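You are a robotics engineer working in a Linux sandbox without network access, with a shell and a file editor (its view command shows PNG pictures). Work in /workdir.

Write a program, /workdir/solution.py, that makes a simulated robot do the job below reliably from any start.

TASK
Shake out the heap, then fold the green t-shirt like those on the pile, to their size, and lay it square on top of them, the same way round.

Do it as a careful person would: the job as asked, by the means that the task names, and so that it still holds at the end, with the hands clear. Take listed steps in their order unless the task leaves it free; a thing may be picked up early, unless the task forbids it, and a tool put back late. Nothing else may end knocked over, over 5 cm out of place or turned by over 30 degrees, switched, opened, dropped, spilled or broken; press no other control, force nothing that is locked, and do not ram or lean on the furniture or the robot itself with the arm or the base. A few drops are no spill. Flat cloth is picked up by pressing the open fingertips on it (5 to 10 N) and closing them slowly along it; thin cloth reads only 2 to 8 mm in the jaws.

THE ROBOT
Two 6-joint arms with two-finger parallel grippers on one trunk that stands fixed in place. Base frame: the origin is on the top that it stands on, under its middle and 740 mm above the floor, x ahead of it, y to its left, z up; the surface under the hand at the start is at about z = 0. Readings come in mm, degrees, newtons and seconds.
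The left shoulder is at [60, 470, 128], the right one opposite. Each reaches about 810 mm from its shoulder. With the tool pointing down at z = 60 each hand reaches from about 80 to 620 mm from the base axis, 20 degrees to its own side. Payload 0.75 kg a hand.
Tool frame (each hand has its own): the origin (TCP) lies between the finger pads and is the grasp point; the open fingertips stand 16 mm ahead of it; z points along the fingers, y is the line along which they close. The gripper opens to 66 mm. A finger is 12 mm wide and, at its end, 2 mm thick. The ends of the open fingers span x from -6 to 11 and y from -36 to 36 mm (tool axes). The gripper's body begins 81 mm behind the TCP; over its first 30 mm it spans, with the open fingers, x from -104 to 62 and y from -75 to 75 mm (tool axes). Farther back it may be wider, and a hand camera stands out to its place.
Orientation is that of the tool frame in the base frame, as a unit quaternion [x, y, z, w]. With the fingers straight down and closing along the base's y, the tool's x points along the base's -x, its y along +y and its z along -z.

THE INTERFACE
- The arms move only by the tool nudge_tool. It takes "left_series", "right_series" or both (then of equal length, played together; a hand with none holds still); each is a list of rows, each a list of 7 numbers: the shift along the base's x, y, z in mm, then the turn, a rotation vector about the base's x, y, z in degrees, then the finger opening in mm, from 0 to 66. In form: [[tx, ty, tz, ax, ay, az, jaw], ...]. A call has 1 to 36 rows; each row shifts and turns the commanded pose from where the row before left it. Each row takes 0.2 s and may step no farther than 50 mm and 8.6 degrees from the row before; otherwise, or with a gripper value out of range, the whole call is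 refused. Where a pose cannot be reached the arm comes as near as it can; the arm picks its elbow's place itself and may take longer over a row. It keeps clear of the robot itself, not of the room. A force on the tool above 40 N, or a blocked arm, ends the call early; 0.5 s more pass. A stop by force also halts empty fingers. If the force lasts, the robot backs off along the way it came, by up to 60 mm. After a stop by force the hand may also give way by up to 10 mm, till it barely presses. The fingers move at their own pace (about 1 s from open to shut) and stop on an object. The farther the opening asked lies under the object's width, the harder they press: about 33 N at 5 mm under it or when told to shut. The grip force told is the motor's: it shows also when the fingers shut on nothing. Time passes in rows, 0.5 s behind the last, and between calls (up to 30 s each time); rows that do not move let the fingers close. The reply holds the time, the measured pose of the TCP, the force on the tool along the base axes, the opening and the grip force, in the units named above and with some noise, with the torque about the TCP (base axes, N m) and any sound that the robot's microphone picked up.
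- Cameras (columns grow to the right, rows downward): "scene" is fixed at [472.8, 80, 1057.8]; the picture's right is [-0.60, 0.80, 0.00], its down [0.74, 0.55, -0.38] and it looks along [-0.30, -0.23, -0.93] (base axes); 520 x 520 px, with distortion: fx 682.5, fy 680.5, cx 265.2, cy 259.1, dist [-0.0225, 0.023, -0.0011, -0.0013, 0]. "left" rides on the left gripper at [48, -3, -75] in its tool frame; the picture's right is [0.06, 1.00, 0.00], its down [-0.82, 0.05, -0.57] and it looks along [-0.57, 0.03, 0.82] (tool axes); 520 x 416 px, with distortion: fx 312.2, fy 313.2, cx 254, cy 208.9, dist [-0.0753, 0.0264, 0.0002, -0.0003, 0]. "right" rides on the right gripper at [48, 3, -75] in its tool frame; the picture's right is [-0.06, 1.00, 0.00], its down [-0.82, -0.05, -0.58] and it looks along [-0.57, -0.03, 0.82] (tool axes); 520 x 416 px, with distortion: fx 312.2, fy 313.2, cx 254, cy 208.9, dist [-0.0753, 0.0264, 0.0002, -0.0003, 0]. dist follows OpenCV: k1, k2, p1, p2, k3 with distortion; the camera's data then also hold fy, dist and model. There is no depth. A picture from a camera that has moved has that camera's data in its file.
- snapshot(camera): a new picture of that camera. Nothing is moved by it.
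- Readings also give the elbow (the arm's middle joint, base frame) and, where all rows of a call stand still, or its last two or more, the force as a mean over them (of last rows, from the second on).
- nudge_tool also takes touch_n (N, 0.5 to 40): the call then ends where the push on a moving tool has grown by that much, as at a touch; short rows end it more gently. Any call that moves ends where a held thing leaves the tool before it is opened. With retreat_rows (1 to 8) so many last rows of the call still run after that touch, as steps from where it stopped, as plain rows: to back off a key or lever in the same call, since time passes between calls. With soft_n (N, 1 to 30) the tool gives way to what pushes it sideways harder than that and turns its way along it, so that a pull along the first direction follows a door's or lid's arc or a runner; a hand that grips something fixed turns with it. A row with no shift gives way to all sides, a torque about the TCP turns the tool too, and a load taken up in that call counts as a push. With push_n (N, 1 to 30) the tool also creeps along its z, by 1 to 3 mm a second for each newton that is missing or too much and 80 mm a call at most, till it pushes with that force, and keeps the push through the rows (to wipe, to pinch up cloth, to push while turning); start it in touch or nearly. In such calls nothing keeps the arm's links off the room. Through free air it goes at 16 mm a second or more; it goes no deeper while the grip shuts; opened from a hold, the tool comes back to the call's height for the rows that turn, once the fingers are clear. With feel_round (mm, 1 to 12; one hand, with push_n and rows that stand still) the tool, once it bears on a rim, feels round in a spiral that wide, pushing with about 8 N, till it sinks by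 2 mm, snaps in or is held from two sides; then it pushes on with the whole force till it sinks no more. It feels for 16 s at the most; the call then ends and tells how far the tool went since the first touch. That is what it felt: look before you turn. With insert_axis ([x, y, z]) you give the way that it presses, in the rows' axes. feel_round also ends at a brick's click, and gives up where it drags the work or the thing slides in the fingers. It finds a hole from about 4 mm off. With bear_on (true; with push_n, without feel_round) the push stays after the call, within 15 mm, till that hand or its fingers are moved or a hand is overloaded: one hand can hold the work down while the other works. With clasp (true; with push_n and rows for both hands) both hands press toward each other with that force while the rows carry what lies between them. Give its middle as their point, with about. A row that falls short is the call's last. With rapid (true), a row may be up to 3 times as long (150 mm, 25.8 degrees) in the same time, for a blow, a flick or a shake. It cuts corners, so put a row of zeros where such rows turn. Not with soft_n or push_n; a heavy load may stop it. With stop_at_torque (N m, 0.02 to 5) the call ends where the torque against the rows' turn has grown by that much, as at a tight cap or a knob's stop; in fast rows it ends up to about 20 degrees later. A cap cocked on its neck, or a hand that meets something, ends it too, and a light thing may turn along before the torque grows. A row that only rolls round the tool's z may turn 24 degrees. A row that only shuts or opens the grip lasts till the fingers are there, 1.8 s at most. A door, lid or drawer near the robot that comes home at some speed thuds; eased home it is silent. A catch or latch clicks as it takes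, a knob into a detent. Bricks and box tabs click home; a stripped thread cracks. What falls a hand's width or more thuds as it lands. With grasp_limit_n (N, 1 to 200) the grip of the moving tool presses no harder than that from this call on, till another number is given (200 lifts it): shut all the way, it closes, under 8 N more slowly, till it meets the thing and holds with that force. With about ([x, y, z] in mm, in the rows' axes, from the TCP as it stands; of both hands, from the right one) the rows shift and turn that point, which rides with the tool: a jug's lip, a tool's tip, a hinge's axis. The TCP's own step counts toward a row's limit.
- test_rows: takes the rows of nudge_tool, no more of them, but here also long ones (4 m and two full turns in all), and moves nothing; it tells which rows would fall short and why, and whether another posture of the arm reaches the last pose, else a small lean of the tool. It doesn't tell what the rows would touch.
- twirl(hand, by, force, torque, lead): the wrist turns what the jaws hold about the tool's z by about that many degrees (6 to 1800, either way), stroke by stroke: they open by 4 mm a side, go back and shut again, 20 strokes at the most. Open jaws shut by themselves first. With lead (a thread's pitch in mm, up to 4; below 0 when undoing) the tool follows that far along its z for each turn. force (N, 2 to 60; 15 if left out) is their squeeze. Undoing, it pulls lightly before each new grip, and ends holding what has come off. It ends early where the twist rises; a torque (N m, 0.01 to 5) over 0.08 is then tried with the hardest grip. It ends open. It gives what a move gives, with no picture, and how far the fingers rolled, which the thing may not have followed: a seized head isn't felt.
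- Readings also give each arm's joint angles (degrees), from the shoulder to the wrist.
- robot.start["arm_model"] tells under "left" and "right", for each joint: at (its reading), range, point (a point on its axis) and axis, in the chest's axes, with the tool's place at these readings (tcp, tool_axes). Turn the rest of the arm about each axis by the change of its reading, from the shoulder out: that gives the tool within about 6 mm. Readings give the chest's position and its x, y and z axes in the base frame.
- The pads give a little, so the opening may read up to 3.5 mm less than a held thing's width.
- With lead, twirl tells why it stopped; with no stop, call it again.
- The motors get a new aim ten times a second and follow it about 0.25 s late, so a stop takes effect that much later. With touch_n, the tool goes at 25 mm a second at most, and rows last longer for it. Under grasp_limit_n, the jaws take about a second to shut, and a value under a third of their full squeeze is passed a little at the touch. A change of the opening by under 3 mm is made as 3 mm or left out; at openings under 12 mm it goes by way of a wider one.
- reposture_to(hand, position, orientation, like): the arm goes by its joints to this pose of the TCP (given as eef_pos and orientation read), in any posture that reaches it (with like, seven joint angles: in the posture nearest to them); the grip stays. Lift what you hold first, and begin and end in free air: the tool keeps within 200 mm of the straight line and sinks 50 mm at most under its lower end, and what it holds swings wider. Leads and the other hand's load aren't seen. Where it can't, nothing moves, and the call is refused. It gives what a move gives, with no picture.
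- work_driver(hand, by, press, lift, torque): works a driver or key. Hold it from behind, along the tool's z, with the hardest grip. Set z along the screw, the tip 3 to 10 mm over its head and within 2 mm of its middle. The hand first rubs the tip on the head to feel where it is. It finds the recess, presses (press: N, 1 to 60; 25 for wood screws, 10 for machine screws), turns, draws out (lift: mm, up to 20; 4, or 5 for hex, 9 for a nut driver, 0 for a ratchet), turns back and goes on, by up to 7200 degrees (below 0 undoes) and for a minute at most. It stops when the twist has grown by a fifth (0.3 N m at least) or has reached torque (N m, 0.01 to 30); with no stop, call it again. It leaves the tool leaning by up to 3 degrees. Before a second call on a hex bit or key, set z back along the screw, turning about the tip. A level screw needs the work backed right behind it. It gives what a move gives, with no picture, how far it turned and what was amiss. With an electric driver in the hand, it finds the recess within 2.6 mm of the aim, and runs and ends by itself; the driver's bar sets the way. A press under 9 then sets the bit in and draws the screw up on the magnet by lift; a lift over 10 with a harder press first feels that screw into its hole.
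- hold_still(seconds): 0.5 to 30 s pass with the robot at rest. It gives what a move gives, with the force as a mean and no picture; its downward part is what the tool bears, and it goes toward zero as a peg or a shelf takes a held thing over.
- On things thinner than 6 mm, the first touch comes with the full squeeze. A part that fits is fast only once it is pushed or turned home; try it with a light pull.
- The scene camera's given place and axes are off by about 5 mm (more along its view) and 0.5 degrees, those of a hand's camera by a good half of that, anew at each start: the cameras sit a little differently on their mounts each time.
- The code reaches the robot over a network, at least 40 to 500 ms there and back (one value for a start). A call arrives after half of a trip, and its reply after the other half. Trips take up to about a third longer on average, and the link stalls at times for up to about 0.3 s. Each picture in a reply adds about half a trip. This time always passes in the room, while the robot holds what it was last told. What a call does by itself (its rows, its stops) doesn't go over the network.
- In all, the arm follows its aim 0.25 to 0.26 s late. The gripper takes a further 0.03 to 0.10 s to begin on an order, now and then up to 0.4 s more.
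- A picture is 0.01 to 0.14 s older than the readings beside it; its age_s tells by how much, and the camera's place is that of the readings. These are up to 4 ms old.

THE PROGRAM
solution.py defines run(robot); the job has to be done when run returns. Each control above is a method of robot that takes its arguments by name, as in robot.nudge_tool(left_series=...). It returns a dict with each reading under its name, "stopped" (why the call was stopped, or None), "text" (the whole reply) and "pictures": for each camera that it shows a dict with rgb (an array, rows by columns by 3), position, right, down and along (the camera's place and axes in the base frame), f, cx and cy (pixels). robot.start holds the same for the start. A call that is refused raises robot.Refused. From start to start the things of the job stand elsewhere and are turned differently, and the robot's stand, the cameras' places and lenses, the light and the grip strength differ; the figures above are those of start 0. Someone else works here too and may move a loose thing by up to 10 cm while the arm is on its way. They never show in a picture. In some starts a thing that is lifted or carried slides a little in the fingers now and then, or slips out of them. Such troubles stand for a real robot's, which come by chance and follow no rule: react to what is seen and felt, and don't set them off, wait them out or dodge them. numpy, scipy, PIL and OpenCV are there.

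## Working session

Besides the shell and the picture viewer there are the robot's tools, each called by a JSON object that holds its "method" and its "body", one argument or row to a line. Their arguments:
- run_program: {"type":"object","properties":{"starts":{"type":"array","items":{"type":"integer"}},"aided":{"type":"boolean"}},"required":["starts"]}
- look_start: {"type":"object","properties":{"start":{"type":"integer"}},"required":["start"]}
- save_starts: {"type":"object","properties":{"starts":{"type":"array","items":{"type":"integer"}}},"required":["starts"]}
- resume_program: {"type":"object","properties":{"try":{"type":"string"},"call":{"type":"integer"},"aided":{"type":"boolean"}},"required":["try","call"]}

Start 0 reads:
clock: 0.0
left_eef_pos: [396.9, 471.8, 306.1]
left_orientation: [0.0, 1.0, 0.0, -0.01]
left_ft_force: [-1.3, 0.2, 0.4]
left_ft_torque: [-0.01, 0.02, 0.01]
left_grip_width: 66.1
left_finger_force: 0.1
left_joint angles: [-0.3, -1.7, 0.0, 77.0, 0.0, 105.8, -0.3]
left_elbow: [111.0, 470.1, 430.0]
right_eef_pos: [273.3, -317.8, 313.3]
right_orientation: [-0.001, 1.0, -0.006, -0.007]
right_ft_force: [-0.5, 0.6, 0.6]
right_ft_torque: [0.0, 0.0, 0.02]
right_grip_width: 66.1
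right_finger_force: 0.0
right_joint angles: [35.6, -15.7, 0.0, 90.3, -0.1, 106.5, 35.4]
right_elbow: [41.0, -484.1, 433.1]
chest position: [-0.3, 0.0, 127.8]
chest axes: [[1.0, 0.0001, 0.0], [-0.0001, 1.0, 0.0], [0.0, 0.0, 1.0]]
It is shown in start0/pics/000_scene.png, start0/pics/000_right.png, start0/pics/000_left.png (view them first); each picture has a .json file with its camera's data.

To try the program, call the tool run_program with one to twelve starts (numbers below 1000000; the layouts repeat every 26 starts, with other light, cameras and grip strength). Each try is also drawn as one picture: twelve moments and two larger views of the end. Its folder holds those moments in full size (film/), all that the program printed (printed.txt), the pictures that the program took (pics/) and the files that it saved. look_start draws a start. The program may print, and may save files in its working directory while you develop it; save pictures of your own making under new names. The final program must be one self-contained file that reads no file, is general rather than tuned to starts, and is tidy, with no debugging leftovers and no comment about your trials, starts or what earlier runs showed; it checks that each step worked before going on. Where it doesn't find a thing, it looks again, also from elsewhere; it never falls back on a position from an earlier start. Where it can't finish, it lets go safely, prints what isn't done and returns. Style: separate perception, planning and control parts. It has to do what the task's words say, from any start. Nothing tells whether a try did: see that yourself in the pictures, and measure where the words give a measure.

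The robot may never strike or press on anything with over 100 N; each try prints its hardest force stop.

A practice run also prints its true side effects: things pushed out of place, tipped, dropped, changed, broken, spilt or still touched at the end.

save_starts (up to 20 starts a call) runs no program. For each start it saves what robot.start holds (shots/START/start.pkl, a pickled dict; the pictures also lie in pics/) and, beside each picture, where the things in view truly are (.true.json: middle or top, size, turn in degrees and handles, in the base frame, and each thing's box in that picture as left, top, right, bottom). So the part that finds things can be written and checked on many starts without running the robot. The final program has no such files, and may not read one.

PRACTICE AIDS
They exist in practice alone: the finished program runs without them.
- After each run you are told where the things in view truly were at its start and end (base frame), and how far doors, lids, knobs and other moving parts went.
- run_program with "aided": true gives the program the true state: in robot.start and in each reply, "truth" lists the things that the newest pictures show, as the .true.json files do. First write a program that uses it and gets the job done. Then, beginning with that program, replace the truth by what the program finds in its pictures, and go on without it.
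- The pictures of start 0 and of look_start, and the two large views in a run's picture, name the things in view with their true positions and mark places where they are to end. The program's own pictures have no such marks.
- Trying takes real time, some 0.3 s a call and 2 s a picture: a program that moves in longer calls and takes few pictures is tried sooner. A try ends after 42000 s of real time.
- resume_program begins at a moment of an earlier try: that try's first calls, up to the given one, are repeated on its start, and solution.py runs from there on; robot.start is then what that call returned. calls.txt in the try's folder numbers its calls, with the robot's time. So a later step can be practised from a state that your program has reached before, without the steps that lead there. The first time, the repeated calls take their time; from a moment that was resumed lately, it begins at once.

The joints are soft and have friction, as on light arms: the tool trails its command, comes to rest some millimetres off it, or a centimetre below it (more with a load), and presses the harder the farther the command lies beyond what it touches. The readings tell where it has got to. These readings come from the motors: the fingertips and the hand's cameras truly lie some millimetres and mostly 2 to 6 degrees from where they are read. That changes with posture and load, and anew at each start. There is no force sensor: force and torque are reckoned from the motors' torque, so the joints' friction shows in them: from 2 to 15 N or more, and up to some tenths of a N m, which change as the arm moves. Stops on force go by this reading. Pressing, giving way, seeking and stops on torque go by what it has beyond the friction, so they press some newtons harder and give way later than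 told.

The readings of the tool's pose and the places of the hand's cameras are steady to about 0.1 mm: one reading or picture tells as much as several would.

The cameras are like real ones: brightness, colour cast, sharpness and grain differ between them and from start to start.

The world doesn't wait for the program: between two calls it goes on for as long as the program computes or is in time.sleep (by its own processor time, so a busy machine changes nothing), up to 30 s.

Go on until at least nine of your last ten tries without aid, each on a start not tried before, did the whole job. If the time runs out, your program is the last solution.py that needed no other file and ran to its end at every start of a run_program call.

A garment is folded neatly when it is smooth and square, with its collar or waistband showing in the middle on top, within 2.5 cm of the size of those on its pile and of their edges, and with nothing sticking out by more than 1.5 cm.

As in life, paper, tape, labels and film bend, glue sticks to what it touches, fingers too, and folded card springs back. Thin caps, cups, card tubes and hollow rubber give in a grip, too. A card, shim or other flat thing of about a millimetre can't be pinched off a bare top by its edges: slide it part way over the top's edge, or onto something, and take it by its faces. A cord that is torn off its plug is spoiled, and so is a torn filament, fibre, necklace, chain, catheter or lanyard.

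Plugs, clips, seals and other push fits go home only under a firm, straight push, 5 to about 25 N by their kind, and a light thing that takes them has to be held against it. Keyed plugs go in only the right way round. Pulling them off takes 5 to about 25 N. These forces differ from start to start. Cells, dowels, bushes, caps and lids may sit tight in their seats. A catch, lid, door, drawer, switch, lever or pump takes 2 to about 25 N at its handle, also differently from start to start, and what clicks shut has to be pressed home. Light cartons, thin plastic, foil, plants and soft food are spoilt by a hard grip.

```bash
cd /workdir; ls -laR . | head -50; cat start0/pics/*.json; nproc; free -g; python3 -c "import cv2, numpy, scipy; print(cv2.__version__, numpy.__version__, scipy.__version__)"; pip list 2>/dev/null
```

```text
.:
total 16
drwxr-xr-x  4 agent agent 4096 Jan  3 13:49 .
drwxr-xr-x 22 root  root  4096 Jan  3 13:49 ..
drwxr-xr-x  2 agent agent 4096 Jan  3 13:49 pics
drwxr-xr-x  3 agent agent 4096 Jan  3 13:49 start0

./pics:
total 8
drwxr-xr-x 2 agent agent 4096 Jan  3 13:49 .
drwxr-xr-x 4 agent agent 4096 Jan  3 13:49 ..

./start0:
total 12
drwxr-xr-x 3 agent agent 4096 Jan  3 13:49 .
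drwxr-xr-x 4 agent agent 4096 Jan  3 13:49 ..
drwxr-xr-x 2 agent agent 4096 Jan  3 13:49 pics

./start0/pics:
total 900
drwxr-xr-x 2 agent agent   4096 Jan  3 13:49 .
drwxr-xr-x 3 agent agent   4096 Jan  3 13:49 ..
-rw-r--r-- 1 agent agent    269 Jan  1  1970 000_left.json
-rw-r--r-- 1 agent agent 291376 Jan  1  1970 000_left.png
-rw-r--r-- 1 agent agent    277 Jan  1  1970 000_right.json
-rw-r--r-- 1 agent agent 266074 Jan  1  1970 000_right.png
-rw-r--r-- 1 agent agent    273 Jan  1  1970 000_scene.json
-rw-r--r-- 1 agent agent 337255 Jan  1  1970 000_scene.png
{"position": [351.6, 468.0, 381.8], "right": [-0.0602, 0.9982, 0.001], "down": [0.827, 0.0493, 0.56], "along": [0.559, 0.0344, -0.8285], "f": 312.2, "cx": 254.0, "cy": 208.9, "fy": 313.2, "dist": [-0.0753, 0.0264, 0.0002, -0.0003, 0], "model": "radial", "age_s": 0.035}{"position": [226.6, -314.5, 388.4], "right": [0.0574, 0.9983, -0.0118], "down": [0.8236, -0.0406, 0.5657], "along": [0.5642, -0.0422, -0.8245], "f": 312.2, "cx": 254.0, "cy": 208.9, "fy": 313.2, "dist": [-0.0753, 0.0264, 0.0002, -0.0003, 0], "model": "radial", "age_s": 0.016}{"position": [472.8, 80.0, 1057.8], "right": [-0.5988, 0.8009, 0.0], "down": [0.7411, 0.5541, -0.3791], "along": [-0.3036, -0.227, -0.9254], "f": 682.5, "cx": 265.2, "cy": 259.1, "fy": 680.5, "dist": [-0.0225, 0.023, -0.0011, -0.0013, 0], "model": "radial", "age_s": 0.029}2
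               total        used        free      shared  buff/cache   available
Mem:               3           0           3           0           0           3
Swap:              0           0           0
4.12.0 2.3.5 1.16.1
```

View /workdir/start0/pics/000_scene.png

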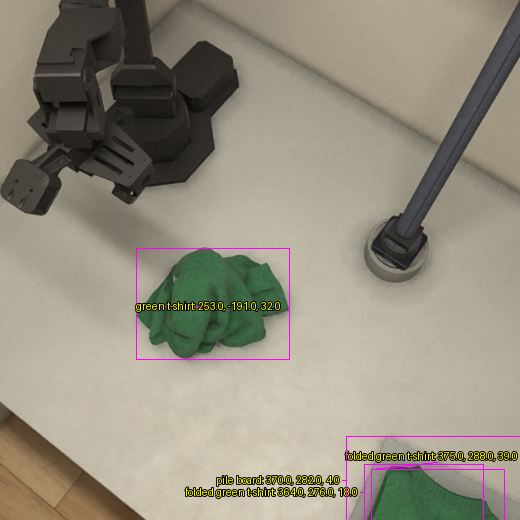

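View /workdir/start0/pics/000_right.png

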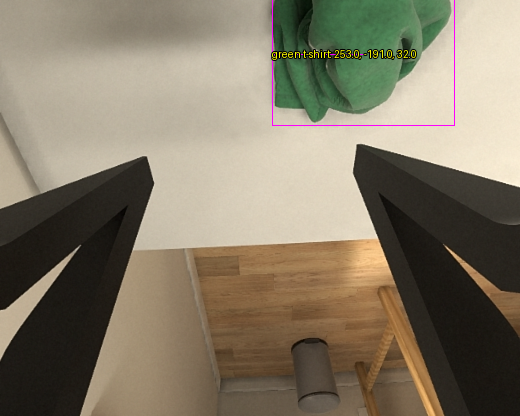

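View /workdir/start0/pics/000_left.png

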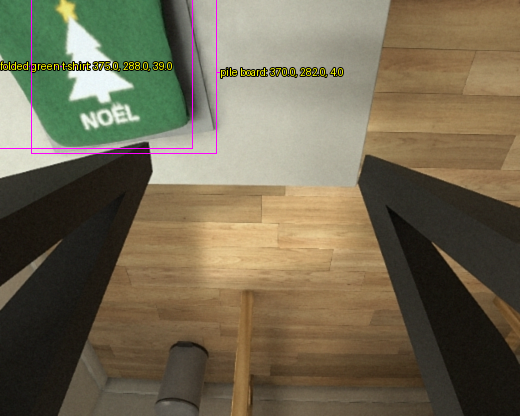

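{"method": "save_starts", "body": {
  "starts": [0,1,2,3,4,5,6,7,8,9,10,11,12]
}}

```text
shots/0: start.pkl, pics/000_scene.true.json, pics/000_right.true.json, pics/000_left.true.json
shots/1: start.pkl, pics/000_scene.true.json, pics/000_right.true.json, pics/000_left.true.json
shots/2: start.pkl, pics/000_scene.true.json, pics/000_right.true.json, pics/000_left.true.json
shots/3: start.pkl, pics/000_scene.true.json, pics/000_right.true.json, pics/000_left.true.json
shots/4: start.pkl, pics/000_scene.true.json, pics/000_right.true.json, pics/000_left.true.json
shots/5: start.pkl, pics/000_scene.true.json, pics/000_right.true.json, pics/000_left.true.json
shots/6: start.pkl, pics/000_scene.true.json, pics/000_right.true.json, pics/000_left.true.json
shots/7: start.pkl, pics/000_scene.true.json, pics/000_right.true.json, pics/000_left.true.json
shots/8: start.pkl, pics/000_scene.true.json, pics/000_right.true.json, pics/000_left.true.json
shots/9: start.pkl, pics/000_scene.true.json, pics/000_right.true.json, pics/000_left.true.json
shots/10: start.pkl, pics/000_scene.true.json, pics/000_right.true.json, pics/000_left.true.json
shots/11: start.pkl, pics/000_scene.true.json, pics/000_right.true.json, pics/000_left.true.json
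shots/12: start.pkl, pics/000_scene.true.json, pics/000_right.true.json, pics/000_left.true.json
```

{"method": "look_start", "body": {
  "start": 1
}}

```text
clock: 0.0
left_eef_pos: [299.3, 463.2, 285.5]
left_orientation: [0.0, 1.0, 0.001, -0.009]
left_ft_force: [-0.7, 0.2, -0.4]
left_ft_torque: [0.02, 0.01, -0.02]
left_grip_width: 65.9
left_finger_force: 0.1
left_joint angles: [1.7, -21.0, 0.0, 100.3, -0.1, 101.7, 1.6]
left_elbow: [8.1, 471.9, 429.2]
right_eef_pos: [394.5, -470.0, 202.0]
right_orientation: [-0.003, 1.0, -0.001, -0.009]
right_ft_force: [0.3, 0.6, -0.4]
right_ft_torque: [0.03, 0.01, 0.01]
right_grip_width: 65.9
right_finger_force: 0.1
right_joint angles: [0.1, -3.8, 0.0, 99.4, -0.1, 85.4, -0.4]
right_elbow: [100.1, -469.9, 431.0]
chest position: [0.0, 0.1, 128.1]
chest axes: [[1.0, 0.0, 0.0], [0.0, 1.0, 0.0], [0.0, 0.0, 1.0]]
pictures: runs/002_start1/pics/000_scene.png, runs/002_start1/pics/000_right.png, runs/002_start1/pics/000_left.png
```

{"method": "save_starts", "body": {
  "starts": [13,14,15,16,17,18,19,20,21,22,23,24,25]
}}

```text
shots/13: start.pkl, pics/000_scene.true.json, pics/000_right.true.json, pics/000_left.true.json
shots/14: start.pkl, pics/000_scene.true.json, pics/000_right.true.json, pics/000_left.true.json
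shots/15: start.pkl, pics/000_scene.true.json, pics/000_right.true.json, pics/000_left.true.json
shots/16: start.pkl, pics/000_scene.true.json, pics/000_right.true.json, pics/000_left.true.json
shots/17: start.pkl, pics/000_scene.true.json, pics/000_right.true.json, pics/000_left.true.json
shots/18: start.pkl, pics/000_scene.true.json, pics/000_right.true.json, pics/000_left.true.json
shots/19: start.pkl, pics/000_scene.true.json, pics/000_right.true.json, pics/000_left.true.json
shots/20: start.pkl, pics/000_scene.true.json, pics/000_right.true.json, pics/000_left.true.json
shots/21: start.pkl, pics/000_scene.true.json, pics/000_right.true.json, pics/000_left.true.json
shots/22: start.pkl, pics/000_scene.true.json, pics/000_right.true.json, pics/000_left.true.json
shots/23: start.pkl, pics/000_scene.true.json, pics/000_right.true.json, pics/000_left.true.json
shots/24: start.pkl, pics/000_scene.true.json, pics/000_right.true.json, pics/000_left.true.json
shots/25: start.pkl, pics/000_scene.true.json, pics/000_right.true.json, pics/000_left.true.json
```

```bash
cd /workdir; cat shots/0/pics/*.true.json; echo; python3 -c "
import pickle
d=pickle.load(open('shots/0/start.pkl','rb'))
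for k,v in d.items():
    if k=='pictures':
        for c,p in v.items(): print(c,{a:(b if a!='rgb' else b.shape) for a,b in p.items()})
    else: print(k,repr(v))
"
```

```text
{"time_s": 0.0, "things": [{"name": "green t-shirt", "centre": [253.0, -191.0, 32.0], "corners": [[361.0, -224.0, 4.0], [186.0, -83.0, 8.0], [148.0, -165.0, 2.0], [340.0, -277.0, 3.0]], "top_z": 111.0, "own_corners": [[330.0, -173.0, 1.0], [260.0, -194.0, 1.0], [187.0, -102.0, 1.0], [320.0, -257.0, 1.0]], "lies_open": 0.2, "neck": [167.0, -183.0, 5.0]}, {"name": "folded green t-shirt", "centre": [375.0, 288.0, 39.0], "size": [189.0, 229.0, 21.0], "yaw": 100.0, "tilt": 0, "foot_top_z": [29.0, 50.0], "box": [-15, -10, 192, 148]}, {"name": "folded green t-shirt", "centre": [364.0, 276.0, 18.0], "size": [189.0, 229.0, 21.0], "yaw": 98.0, "tilt": 0, "foot_top_z": [6.0, 30.0]}, {"name": "pile board", "centre": [370.0, 282.0, 4.0], "size": [220.0, 260.0, 8.0], "yaw": 99.0, "tilt": 0, "foot_top_z": [0.0, 8.0], "box": [31, -11, 216, 153]}]}{"time_s": 0.0, "things": [{"name": "green t-shirt", "centre": [253.0, -191.0, 32.0], "corners": [[361.0, -224.0, 4.0], [186.0, -83.0, 8.0], [148.0, -165.0, 2.0], [340.0, -277.0, 3.0]], "top_z": 111.0, "own_corners": [[330.0, -173.0, 1.0], [260.0, -194.0, 1.0], [187.0, -102.0, 1.0], [320.0, -257.0, 1.0]], "lies_open": 0.2, "neck": [167.0, -183.0, 5.0], "box": [272, -11, 454, 125]}, {"name": "folded green t-shirt", "centre": [375.0, 288.0, 39.0], "size": [189.0, 229.0, 21.0], "yaw": 100.0, "tilt": 0, "foot_top_z": [29.0, 50.0]}, {"name": "folded green t-shirt", "centre": [364.0, 276.0, 18.0], "size": [189.0, 229.0, 21.0], "yaw": 98.0, "tilt": 0, "foot_top_z": [6.0, 30.0]}, {"name": "pile board", "centre": [370.0, 282.0, 4.0], "size": [220.0, 260.0, 8.0], "yaw": 99.0, "tilt":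 0, "foot_top_z": [0.0, 8.0]}]}{"time_s": 0.0, "things": [{"name": "green t-shirt", "centre": [253.0, -191.0, 32.0], "corners": [[361.0, -224.0, 4.0], [186.0, -83.0, 8.0], [148.0, -165.0, 2.0], [340.0, -277.0, 3.0]], "top_z": 111.0, "own_corners": [[330.0, -173.0, 1.0], [260.0, -194.0, 1.0], [187.0, -102.0, 1.0], [320.0, -257.0, 1.0]], "lies_open": 0.2, "neck": [167.0, -183.0, 5.0], "box": [136, 248, 289, 359]}, {"name": "folded green t-shirt", "centre": [375.0, 288.0, 39.0], "size": [189.0, 229.0, 21.0], "yaw": 100.0, "tilt": 0, "foot_top_z": [29.0, 50.0], "box": [371, 469, 504, 525]}, {"name": "folded green t-shirt", "centre": [364.0, 276.0, 18.0], "size": [189.0, 229.0, 21.0], "yaw": 98.0, "tilt": 0, "foot_top_z": [6.0, 30.0], "box": [364, 464, 483, 525]}, {"name": "pile board", "centre": [370.0, 282.0, 4.0], "size": [220.0, 260.0, 8.0], "yaw": 99.0, "tilt": 0, "foot_top_z": [0.0, 8.0], "box": [346, 436, 524, 525]}]}
stopped None
text 'clock: 0.0\nleft_eef_pos: [396.9, 471.8, 306.1]\nleft_orientation: [0.0, 1.0, 0.0, -0.01]\nleft_ft_force: [-1.3, 0.2, 0.4]\nleft_ft_torque: [-0.01, 0.02, 0.01]\nleft_grip_width: 66.1\nleft_finger_force: 0.1\nleft_joint angles: [-0.3, -1.7, 0.0, 77.0, 0.0, 105.8, -0.3]\nleft_elbow: [111.0, 470.1, 430.0]\nright_eef_pos: [273.3, -317.8, 313.3]\nright_orientation: [-0.001, 1.0, -0.006, -0.007]\nright_ft_force: [-0.5, 0.6, 0.6]\nright_ft_torque: [0.0, 0.0, 0.02]\nright_grip_width: 66.1\nright_finger_force: 0.0\nright_joint angles: [35.6, -15.7, 0.0, 90.3, -0.1, 106.5, 35.4]\nright_elbow: [41.0, -484.1, 433.1]\nchest position: [-0.3, 0.0, 127.8]\nchest axes: [[1.0, 0.0001, 0.0], [-0.0001, 1.0, 0.0], [0.0, 0.0, 1.0]]'
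clock 0.0
left_eef_pos [396.9, 471.8, 306.1]
left_orientation [0.0, 1.0, 0.0, -0.01]
left_ft_force [-1.3, 0.2, 0.4]
left_ft_torque [-0.01, 0.02, 0.01]
left_grip_width 66.1
left_finger_force 0.1
left_joint angles [-0.3, -1.7, 0.0, 77.0, 0.0, 105.8, -0.3]
left_elbow [111.0, 470.1, 430.0]
right_eef_pos [273.3, -317.8, 313.3]
right_orientation [-0.001, 1.0, -0.006, -0.007]
right_ft_force [-0.5, 0.6, 0.6]
right_ft_torque [0.0, 0.0, 0.02]
right_grip_width 66.1
right_finger_force 0.0
right_joint angles [35.6, -15.7, 0.0, 90.3, -0.1, 106.5, 35.4]
right_elbow [41.0, -484.1, 433.1]
chest position [-0.3, 0.0, 127.8]
chest axes [[1.0, 0.0001, 0.0], [-0.0001, 1.0, 0.0], [0.0, 0.0, 1.0]]
scene {'position': array([ 472.8,   80. , 1057.8]), 'right': array([-0.5988,  0.8009,  0.    ]), 'down': array([ 0.7411,  0.5541, -0.3791]), 'along': array([-0.3036, -0.227 , -0.9254]), 'f': 682.5, 'cx': 265.2, 'cy': 259.1, 'fy': 680.5, 'dist': array([-0.0225,  0.023 , -0.0011, -0.0013,  0.    ]), 'model': 'radial', 'age_s': 0.029, 'rgb': (520, 520, 3)}
right {'position': array([ 226.6, -314.5,  388.4]), 'right': array([ 0.0574,  0.9983, -0.0118]), 'down': array([ 0.8236, -0.0406,  0.5657]), 'along': array([ 0.5642, -0.0422, -0.8245]), 'f': 312.2, 'cx': 254.0, 'cy': 208.9, 'fy': 313.2, 'dist': array([-0.0753,  0.0264,  0.0002, -0.0003,  0.    ]), 'model': 'radial', 'age_s': 0.016, 'rgb': (416, 520, 3)}
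left {'position': array([351.6, 468. , 381.8]), 'right': array([-0.0602,  0.9982,  0.001 ]), 'down': array([0.827 , 0.0493, 0.56  ]), 'along': array([ 0.559 ,  0.0344, -0.8285]), 'f': 312.2, 'cx': 254.0, 'cy': 208.9, 'fy': 313.2, 'dist': array([-0.0753,  0.0264,  0.0002, -0.0003,  0.    ]), 'model': 'radial', 'age_s': 0.035, 'rgb': (416, 520, 3)}
arm_model {'left': {'at': [-0.29, -1.7, 0.0, 77.01, 0.0, 105.84, -0.29], 'range': [[-175.0, 175.0], [-104.0, 70.0], [0.0, 0.0], [2.0, 178.0], [-175.0, 175.0], [-105.0, 126.0], [-175.0, 175.0]], 'point': [[60.0, 470.0, -48.0], [60.0, 470.0, 0.0], [60.0, 470.0, 0.0], [110.6, 470.3, 301.7], [304.1, 471.2, 352.4], [400.8, 471.7, 377.7], [398.7, 471.7, 273.0]], 'axis': [[0.0, 0.0, -1.0], [-0.005, 1.0, 0.0], [0.0, 0.0, 0.0], [-0.005, 1.0, 0.0], [-0.9673, -0.0048, -0.2536], [-0.005, 1.0, -0.0001], [0.0201, 0.0002, 0.9998]], 'slides': [False, False, False, False, False, False, False], 'tcp': [396.9, 471.7, 178.0], 'tool_axes': [[-0.9998, -0.0006, 0.0193], [-0.0006, 1.0, -0.0002], [-0.0193, -0.0002, -0.9998]]}, 'right': {'at': [35.59, -15.7, 0.0, 90.26, -0.07, 106.47, 35.4], 'range': [[-175.0, 175.0], [-104.0, 70.0], [0.0, 0.0], [2.0, 178.0], [-175.0, 175.0], [-105.0, 126.0], [-175.0, 175.0]], 'point': [[60.0, -470.0, -48.0], [60.0, -470.0, 0.0], [60.0, -470.0, 0.0], [40.6, -483.9, 305.0], [197.4, -371.7, 358.2], [275.8, -315.6, 384.8], [274.3, -316.8, 280.1]], 'axis': [[0.0, 0.0, 1.0], [-0.5819, 0.8132, 0.0], [0.0, 0.0, 0.0], [-0.5819, 0.8132, 0.0], [0.7839, 0.5609, 0.2663], [-0.5817, 0.8134, -0.0012], [-0.0139, -0.0115, -0.9998]], 'slides': [False, False, False, False, False, False, False], 'tcp': [273.0, -317.9, 185.1], 'tool_axes': [[-0.9999, -0.0021, 0.0132], [-0.0023, 0.9999, -0.0114], [-0.0132, -0.0115, -0.9998]]}}
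```

```bash
cd /workdir; mkdir -p tools view; cat > tools/overview.py <<'E'
import pickle, json, numpy as np, cv2
ims=[]
for s in range(26):
    d=pickle.load(open(f'shots/{s}/start.pkl','rb'))
    T={}
    for c in ['scene','left','right']:
        for t in json.load(open(f'shots/{s}/pics/000_{c}.true.json'))['things']:
            T[(t['name'],tuple(t['centre']))]=t
    p=d['pictures']['scene']
    print(s,'cam',p['position'],p['along'],p['f'],p['rgb'].shape,'L',d['left_eef_pos'],'R',d['right_eef_pos'], d['chest position'])
    for t in T.values():
        print('    ',t['name'],t['centre'],t.get('size'),t.get('yaw'),t.get('foot_top_z'),t.get('top_z'),t.get('lies_open'))
    im=cv2.resize(p['rgb'][:,:,::-1].copy(),(390,390))
    cv2.putText(im,str(s),(5,25),0,0.9,(0,0,255),2)
    ims.append(im)
while len(ims)%4: ims.append(ims[0]*0)
rows=[np.hstack(ims[i:i+4]) for i in range(0,len(ims),4)]
cv2.imwrite('view/ov1.png',np.vstack(rows[:4]))
cv2.imwrite('view/ov2.png',np.vstack(rows[4:]))
E
python3 tools/overview.py
```

```text
0 cam [ 472.8   80.  1057.8] [-0.3036 -0.227  -0.9254] 682.5 (520, 520, 3) L [396.9, 471.8, 306.1] R [273.3, -317.8, 313.3] [-0.3, 0.0, 127.8]
     green t-shirt [253.0, -191.0, 32.0] None None None 111.0 0.2
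     folded green t-shirt [375.0, 288.0, 39.0] [189.0, 229.0, 21.0] 100.0 [29.0, 50.0] None None
     folded green t-shirt [364.0, 276.0, 18.0] [189.0, 229.0, 21.0] 98.0 [6.0, 30.0] None None
     pile board [370.0, 282.0, 4.0] [220.0, 260.0, 8.0] 99.0 [0.0, 8.0] None None
1 cam [  50.6  -40.4 1159.9] [ 0.2095  0.0034 -0.9778] 359.5 (520, 520, 3) L [299.3, 463.2, 285.5] R [394.5, -470.0, 202.0] [0.0, 0.1, 128.1]
     green t-shirt [160.0, 97.0, 32.0] None None None 111.0 0.21
     advent wreath leaflet [307.0, -836.0, 93.0] [420.0, 193.0, 265.0] -88.0 [-40.0, 225.0] None None
     folded green t-shirt [80.0, -240.0, 39.0] [189.0, 229.0, 21.0] -100.0 [29.0, 50.0] None None
     folded green t-shirt [90.0, -241.0, 18.0] [189.0, 229.0, 21.0] -103.0 [6.0, 30.0] None None
     pile board [86.0, -236.0, 4.0] [220.0, 260.0, 8.0] -101.0 [0.0, 8.0] None None
2 cam [  19.     3.6 1076.6] [ 0.2519 -0.0031 -0.9677] 399.0 (520, 520, 3) L [394.3, 471.5, 201.9] R [277.9, -313.8, 350.3] [0.1, -0.1, 127.9]
     green t-shirt [137.0, -160.0, 32.0] None None None 111.0 0.21
     folded green t-shirt [293.0, 265.0, 39.0] [189.0, 229.0, 21.0] 84.0 [29.0, 50.0] None None
     folded green t-shirt [283.0, 266.0, 18.0] [189.0, 229.0, 21.0] 82.0 [6.0, 30.0] None None
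     pile board [287.0, 261.0, 4.0] [220.0, 260.0, 8.0] 83.0 [0.0, 8.0] None None
3 cam [  58.   -68.5 1121.7] [ 0.2373  0.0589 -0.9697] 416.8 (520, 520, 3) L [395.5, 470.4, 274.8] R [297.1, -430.4, 282.7] [-0.1, 0.1, 127.8]
     green t-shirt [308.0, -178.0, 32.0] None None None 111.0 0.21
     folded green t-shirt [341.0, 308.0, 39.0] [189.0, 229.0, 21.0] 98.0 [29.0, 50.0] None None
     folded green t-shirt [329.0, 297.0, 18.0] [189.0, 229.0, 21.0] 96.0 [6.0, 30.0] None None
     pile board [336.0, 303.0, 4.0] [220.0, 260.0, 8.0] 97.0 [0.0, 8.0] None None
4 cam [  67.6   88.3 1114.5] [ 0.1493 -0.0272 -0.9884] 396.1 (520, 520, 3) L [394.4, 470.7, 202.3] R [266.1, -363.9, 333.4] [0.1, -0.0, 127.9]
     green t-shirt [176.0, -69.0, 32.0] None None None 111.0 0.2
     folded green t-shirt [312.0, 275.0, 39.0] [189.0, 229.0, 21.0] 109.0 [29.0, 50.0] None None
     folded green t-shirt [303.0, 267.0, 18.0] [189.0, 229.0, 21.0] 106.0 [6.0, 30.0] None None
     pile board [308.0, 269.0, 4.0] [220.0, 260.0, 8.0] 107.0 [0.0, 8.0] None None
5 cam [  51.8 -180.6 1122. ] [ 0.1171 -0.0302 -0.9927] 682.5 (520, 520, 3) L [395.7, 469.4, 285.4] R [326.8, -445.3, 291.1] [0.1, -0.1, 128.0]
     green t-shirt [268.0, -141.0, 32.0] None None None 111.0 0.2
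     folded green t-shirt [319.0, 275.0, 39.0] [189.0, 229.0, 21.0] 80.0 [29.0, 50.0] None None
     folded green t-shirt [309.0, 278.0, 18.0] [189.0, 229.0, 21.0] 77.0 [6.0, 30.0] None None
     pile board [313.0, 271.0, 4.0] [220.0, 260.0, 8.0] 78.0 [0.0, 8.0] None None
6 cam [ 101.5   43.8 1076. ] [ 0.1834 -0.0355 -0.9824] 373.7 (520, 520, 3) L [394.2, 470.0, 201.5] R [288.9, -303.2, 338.1] [-0.0, 0.1, 127.9]
     green t-shirt [230.0, -170.0, 32.0] None None None 111.0 0.21
     folded green t-shirt [288.0, 268.0, 39.0] [189.0, 229.0, 21.0] 112.0 [29.0, 50.0] None None
     folded green t-shirt [280.0, 257.0, 18.0] [189.0, 229.0, 21.0] 109.0 [6.0, 30.0] None None
     pile board [285.0, 261.0, 4.0] [220.0, 260.0, 8.0] 110.0 [0.0, 8.0] None None
7 cam [  45.5 -152.9 1072.7] [ 0.2354  0.0725 -0.9692] 437.9 (520, 520, 3) L [286.9, 338.8, 262.8] R [394.6, -467.2, 202.8] [-0.2, -0.0, 127.9]
     green t-shirt [193.0, 193.0, 32.0] None None None 111.0 0.2
     folded green t-shirt [202.0, -261.0, 39.0] [189.0, 229.0, 21.0] -96.0 [29.0, 50.0] None None
     folded green t-shirt [212.0, -261.0, 18.0] [189.0, 229.0, 21.0] -98.0 [6.0, 30.0] None None
     pile board [208.0, -257.0, 4.0] [220.0, 260.0, 8.0] -97.0 [0.0, 8.0] None None
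     advent wreath leaflet [470.0, -788.0, 93.0] [420.0, 193.0, 265.0] -83.0 [-40.0, 225.0] None None
8 cam [-111.5 -248.9 1016.9] [ 0.4283  0.163  -0.8888] 465.5 (520, 520, 3) L [289.2, 303.4, 330.5] R [393.7, -469.7, 201.7] [0.1, -0.0, 128.1]
     green t-shirt [215.0, 146.0, 32.0] None None None 111.0 0.21
9 cam [  33.2  -37.9 1064.2] [ 0.2449  0.0958 -0.9648] 443.8 (520, 520, 3) L [299.5, 469.1, 311.8] R [288.5, -303.2, 318.1] [0.2, 0.1, 128.2]
     green t-shirt [86.0, -184.0, 32.0] None None None 111.0 0.2
     folded green t-shirt [329.0, 292.0, 39.0] [189.0, 229.0, 21.0] 85.0 [29.0, 50.0] None None
     folded green t-shirt [318.0, 290.0, 18.0] [189.0, 229.0, 21.0] 82.0 [6.0, 30.0] None None
     pile board [323.0, 288.0, 4.0] [220.0, 260.0, 8.0] 83.0 [0.0, 8.0] None None
10 cam [  66.4   94.3 1133.2] [ 0.0996  0.0547 -0.9935] 541.1 (520, 520, 3) L [394.2, 468.9, 201.7] R [272.5, -397.4, 336.6] [0.1, 0.0, 128.1]
     green t-shirt [233.0, -76.0, 32.0] None None None 111.0 0.2
     folded green t-shirt [346.0, 314.0, 39.0] [189.0, 229.0, 21.0] 88.0 [29.0, 50.0] None None
     folded green t-shirt [334.0, 309.0, 18.0] [189.0, 229.0, 21.0] 85.0 [6.0, 30.0] None None
     pile board [341.0, 309.0, 4.0] [220.0, 260.0, 8.0] 87.0 [0.0, 8.0] None None
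11 cam [  25.8   58.  1234.8] [ 0.18   -0.1464 -0.9727] 682.5 (520, 520, 3) L [287.1, 14.0, 233.2] R [286.8, -305.5, 354.1] [0.1, -0.0, 127.9]
     green t-shirt [201.0, -49.0, 32.0] None None None 111.0 0.2
     folded green t-shirt [329.0, 367.0, 39.0] [189.0, 229.0, 21.0] 75.0 [29.0, 50.0] None None
     folded green t-shirt [320.0, 366.0, 18.0] [189.0, 229.0, 21.0] 73.0 [6.0, 30.0] None None
     pile board [323.0, 364.0, 4.0] [220.0, 260.0, 8.0] 74.0 [0.0, 8.0] None None
12 cam [ 113.5   73.  1111.2] [ 0.1348  0.0339 -0.9903] 559.8 (520, 520, 3) L [395.6, 468.3, 265.5] R [275.4, -357.1, 272.0] [-0.1, 0.0, 128.0]
     green t-shirt [187.0, -74.0, 32.0] None None None 111.0 0.21
     folded green t-shirt [347.0, 259.0, 39.0] [189.0, 229.0, 21.0] 83.0 [29.0, 50.0] None None
     folded green t-shirt [337.0, 263.0, 18.0] [189.0, 229.0, 21.0] 80.0 [6.0, 30.0] None None
     pile board [341.0, 255.0, 4.0] [220.0, 260.0, 8.0] 82.0 [0.0, 8.0] None None
13 cam [ 54.2 -12.8 869. ] [ 0.2056 -0.1807 -0.9618] 581.5 (520, 520, 3) L [288.1, 6.4, 233.3] R [275.9, -315.1, 344.3] [-0.1, -0.1, 127.8]
     green t-shirt [239.0, -58.0, 32.0] None None None 111.0 0.21
     folded green t-shirt [306.0, 324.0, 39.0] [189.0, 229.0, 21.0] 108.0 [29.0, 50.0] None None
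     folded green t-shirt [297.0, 311.0, 18.0] [189.0, 229.0, 21.0] 106.0 [6.0, 30.0] None None
     pile board [302.0, 318.0, 4.0] [220.0, 260.0, 8.0] 107.0 [0.0, 8.0] None None
14 cam [ 136.5   68.1 1119.3] [ 0.1095  0.056  -0.9924] 569.4 (520, 520, 3) L [395.8, 469.8, 284.3] R [276.8, -385.4, 291.0] [-0.0, -0.1, 127.9]
     green t-shirt [297.0, -177.0, 32.0] None None None 111.0 0.21
     folded green t-shirt [329.0, 338.0, 39.0] [189.0, 229.0, 21.0] 113.0 [29.0, 50.0] None None
     folded green t-shirt [322.0, 331.0, 18.0] [189.0, 229.0, 21.0] 111.0 [6.0, 30.0] None None
     pile board [326.0, 332.0, 4.0] [220.0, 260.0, 8.0] 112.0 [0.0, 8.0] None None
15 cam [-136.4  -30.  1093. ] [ 0.3676  0.0412 -0.9291] 410.1 (520, 520, 3) L [326.0, 434.4, 336.2] R [393.8, -461.9, 202.8] [0.1, 0.1, 128.0]
     green t-shirt [270.0, 158.0, 32.0] None None None 111.0 0.21
     folded green t-shirt [167.0, -267.0, 39.0] [189.0, 229.0, 21.0] -94.0 [29.0, 50.0] None None
     folded green t-shirt [177.0, -269.0, 18.0] [189.0, 229.0, 21.0] -97.0 [6.0, 30.0] None None
     pile board [173.0, -263.0, 4.0] [220.0, 260.0, 8.0] -95.0 [0.0, 8.0] None None
     advent wreath leaflet [448.0, -786.0, 93.0] [420.0, 193.0, 265.0] -84.0 [-40.0, 225.0] None None
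16 cam [  71.1  207.3 1088.5] [ 0.0676 -0.0254 -0.9974] 470.8 (520, 520, 3) L [300.1, 470.7, 323.4] R [261.7, -327.7, 331.3] [-0.2, -0.1, 128.0]
     green t-shirt [183.0, -42.0, 32.0] None None None 111.0 0.21
     folded green t-shirt [322.0, 291.0, 39.0] [189.0, 229.0, 21.0] 105.0 [29.0, 50.0] None None
     folded green t-shirt [312.0, 280.0, 18.0] [189.0, 229.0, 21.0] 102.0 [6.0, 30.0] None None
     pile board [318.0, 285.0, 4.0] [220.0, 260.0, 8.0] 103.0 [0.0, 8.0] None None
17 cam [  29.9  -50.  1116.1] [ 0.2333  0.054  -0.9709] 442.3 (520, 520, 3) L [395.3, 468.4, 265.4] R [287.5, -380.3, 271.0] [-0.0, 0.1, 128.2]
     green t-shirt [220.0, -133.0, 32.0] None None None 111.0 0.2
     folded green t-shirt [302.0, 280.0, 39.0] [189.0, 229.0, 21.0] 87.0 [29.0, 50.0] None None
     folded green t-shirt [292.0, 281.0, 18.0] [189.0, 229.0, 21.0] 85.0 [6.0, 30.0] None None
     pile board [296.0, 275.0, 4.0] [220.0, 260.0, 8.0] 86.0 [0.0, 8.0] None None
18 cam [  13.4  -57.1 1148.3] [ 0.2423 -0.012  -0.9701] 363.8 (520, 520, 3) L [393.8, 469.6, 201.4] R [299.1, -455.9, 343.0] [-0.1, 0.2, 128.0]
     green t-shirt [220.0, -56.0, 32.0] None None None 111.0 0.21
     folded green t-shirt [316.0, 279.0, 39.0] [189.0, 229.0, 21.0] 106.0 [29.0, 50.0] None None
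     folded green t-shirt [307.0, 270.0, 18.0] [189.0, 229.0, 21.0] 103.0 [6.0, 30.0] None None
     pile board [312.0, 273.0, 4.0] [220.0, 260.0, 8.0] 105.0 [0.0, 8.0] None None
19 cam [  59.4  -18.7 1159.5] [ 0.1684 -0.0181 -0.9856] 339.8 (520, 520, 3) L [322.0, 490.2, 264.0] R [300.3, -469.2, 324.1] [-0.1, -0.1, 127.9]
     green t-shirt [187.0, 160.0, 32.0] None None None 111.0 0.21
     folded green t-shirt [133.0, -251.0, 39.0] [189.0, 229.0, 21.0] -91.0 [29.0, 50.0] None None
     folded green t-shirt [143.0, -254.0, 18.0] [189.0, 229.0, 21.0] -94.0 [6.0, 30.0] None None
     pile board [138.0, -247.0, 4.0] [220.0, 260.0, 8.0] -93.0 [0.0, 8.0] None None
     advent wreath leaflet [419.0, -776.0, 93.0] [420.0, 193.0, 265.0] -83.0 [-40.0, 225.0] None None
20 cam [ 123.4 -211.5  935.6] [ 0.1274  0.0616 -0.9899] 508.6 (520, 520, 3) L [288.5, 5.1, 233.2] R [382.1, -378.9, 290.7] [0.1, 0.1, 127.8]
     green t-shirt [199.0, -159.0, 32.0] None None None 111.0 0.21
     folded green t-shirt [341.0, 348.0, 39.0] [189.0, 229.0, 21.0] 108.0 [29.0, 50.0] None None
     folded green t-shirt [332.0, 335.0, 18.0] [189.0, 229.0, 21.0] 105.0 [6.0, 30.0] None None
     pile board [337.0, 342.0, 4.0] [220.0, 260.0, 8.0] 107.0 [0.0, 8.0] None None
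21 cam [  -3.1  -28.4 1123.3] [ 0.2108  0.0406 -0.9767] 372.4 (520, 520, 3) L [268.3, 401.6, 284.3] R [394.3, -470.4, 202.0] [-0.0, 0.0, 127.9]
     green t-shirt [171.0, 190.0, 32.0] None None None 111.0 0.2
     advent wreath leaflet [301.0, -812.0, 93.0] [420.0, 193.0, 265.0] -87.0 [-40.0, 225.0] None None
     folded green t-shirt [53.0, -236.0, 39.0] [189.0, 229.0, 21.0] -81.0 [29.0, 50.0] None None
22 cam [ 21.9  38.1 869.5] [ 0.2497 -0.1966 -0.9482] 570.9 (520, 520, 3) L [287.6, 4.3, 232.4] R [275.2, -315.3, 331.8] [0.1, -0.0, 128.0]
     green t-shirt [232.0, -160.0, 32.0] None None None 111.0 0.2
     folded green t-shirt [408.0, 308.0, 39.0] [189.0, 229.0, 21.0] 87.0 [29.0, 50.0] None None
     folded green t-shirt [398.0, 305.0, 18.0] [189.0, 229.0, 21.0] 84.0 [6.0, 30.0] None None
     pile board [402.0, 304.0, 4.0] [220.0, 260.0, 8.0] 85.0 [0.0, 8.0] None None
23 cam [  11.1   85.3 1483. ] [ 0.1865  0.0024 -0.9825] 516.5 (520, 520, 3) L [395.7, 468.3, 277.1] R [376.6, -391.8, 283.5] [0.0, -0.0, 128.0]
     green t-shirt [210.0, -136.0, 32.0] None None None 111.0 0.21
     folded green t-shirt [278.0, 294.0, 39.0] [189.0, 229.0, 21.0] 81.0 [29.0, 50.0] None None
     folded green t-shirt [268.0, 296.0, 18.0] [189.0, 229.0, 21.0] 78.0 [6.0, 30.0] None None
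     pile board [272.0, 291.0, 4.0] [220.0, 260.0, 8.0] 80.0 [0.0, 8.0] None None
24 cam [ 125.8   41.8 1145.9] [ 0.1247 -0.0628 -0.9902] 337.5 (520, 520, 3) L [396.0, 469.3, 285.2] R [345.0, -419.1, 292.2] [0.0, 0.0, 128.0]
     green t-shirt [128.0, -160.0, 32.0] None None None 111.0 0.21
     folded green t-shirt [363.0, 242.0, 39.0] [189.0, 229.0, 21.0] 82.0 [29.0, 50.0] None None
     folded green t-shirt [353.0, 241.0, 18.0] [189.0, 229.0, 21.0] 80.0 [6.0, 30.0] None None
     pile board [357.0, 238.0, 4.0] [220.0, 260.0, 8.0] 81.0 [0.0, 8.0] None None
25 cam [  71.8   70.6 1088.1] [ 0.1552  0.0029 -0.9879] 405.4 (520, 520, 3) L [395.4, 469.2, 269.4] R [317.5, -335.8, 276.6] [0.1, 0.0, 128.0]
     green t-shirt [190.0, -146.0, 32.0] None None None 111.0 0.21
     folded green t-shirt [372.0, 315.0, 39.0] [189.0, 229.0, 21.0] 95.0 [29.0, 50.0] None None
     folded green t-shirt [360.0, 308.0, 18.0] [189.0, 229.0, 21.0] 92.0 [6.0, 30.0] None None
     pile board [367.0, 310.0, 4.0] [220.0, 260.0, 8.0] 94.0 [0.0, 8.0] None None
```

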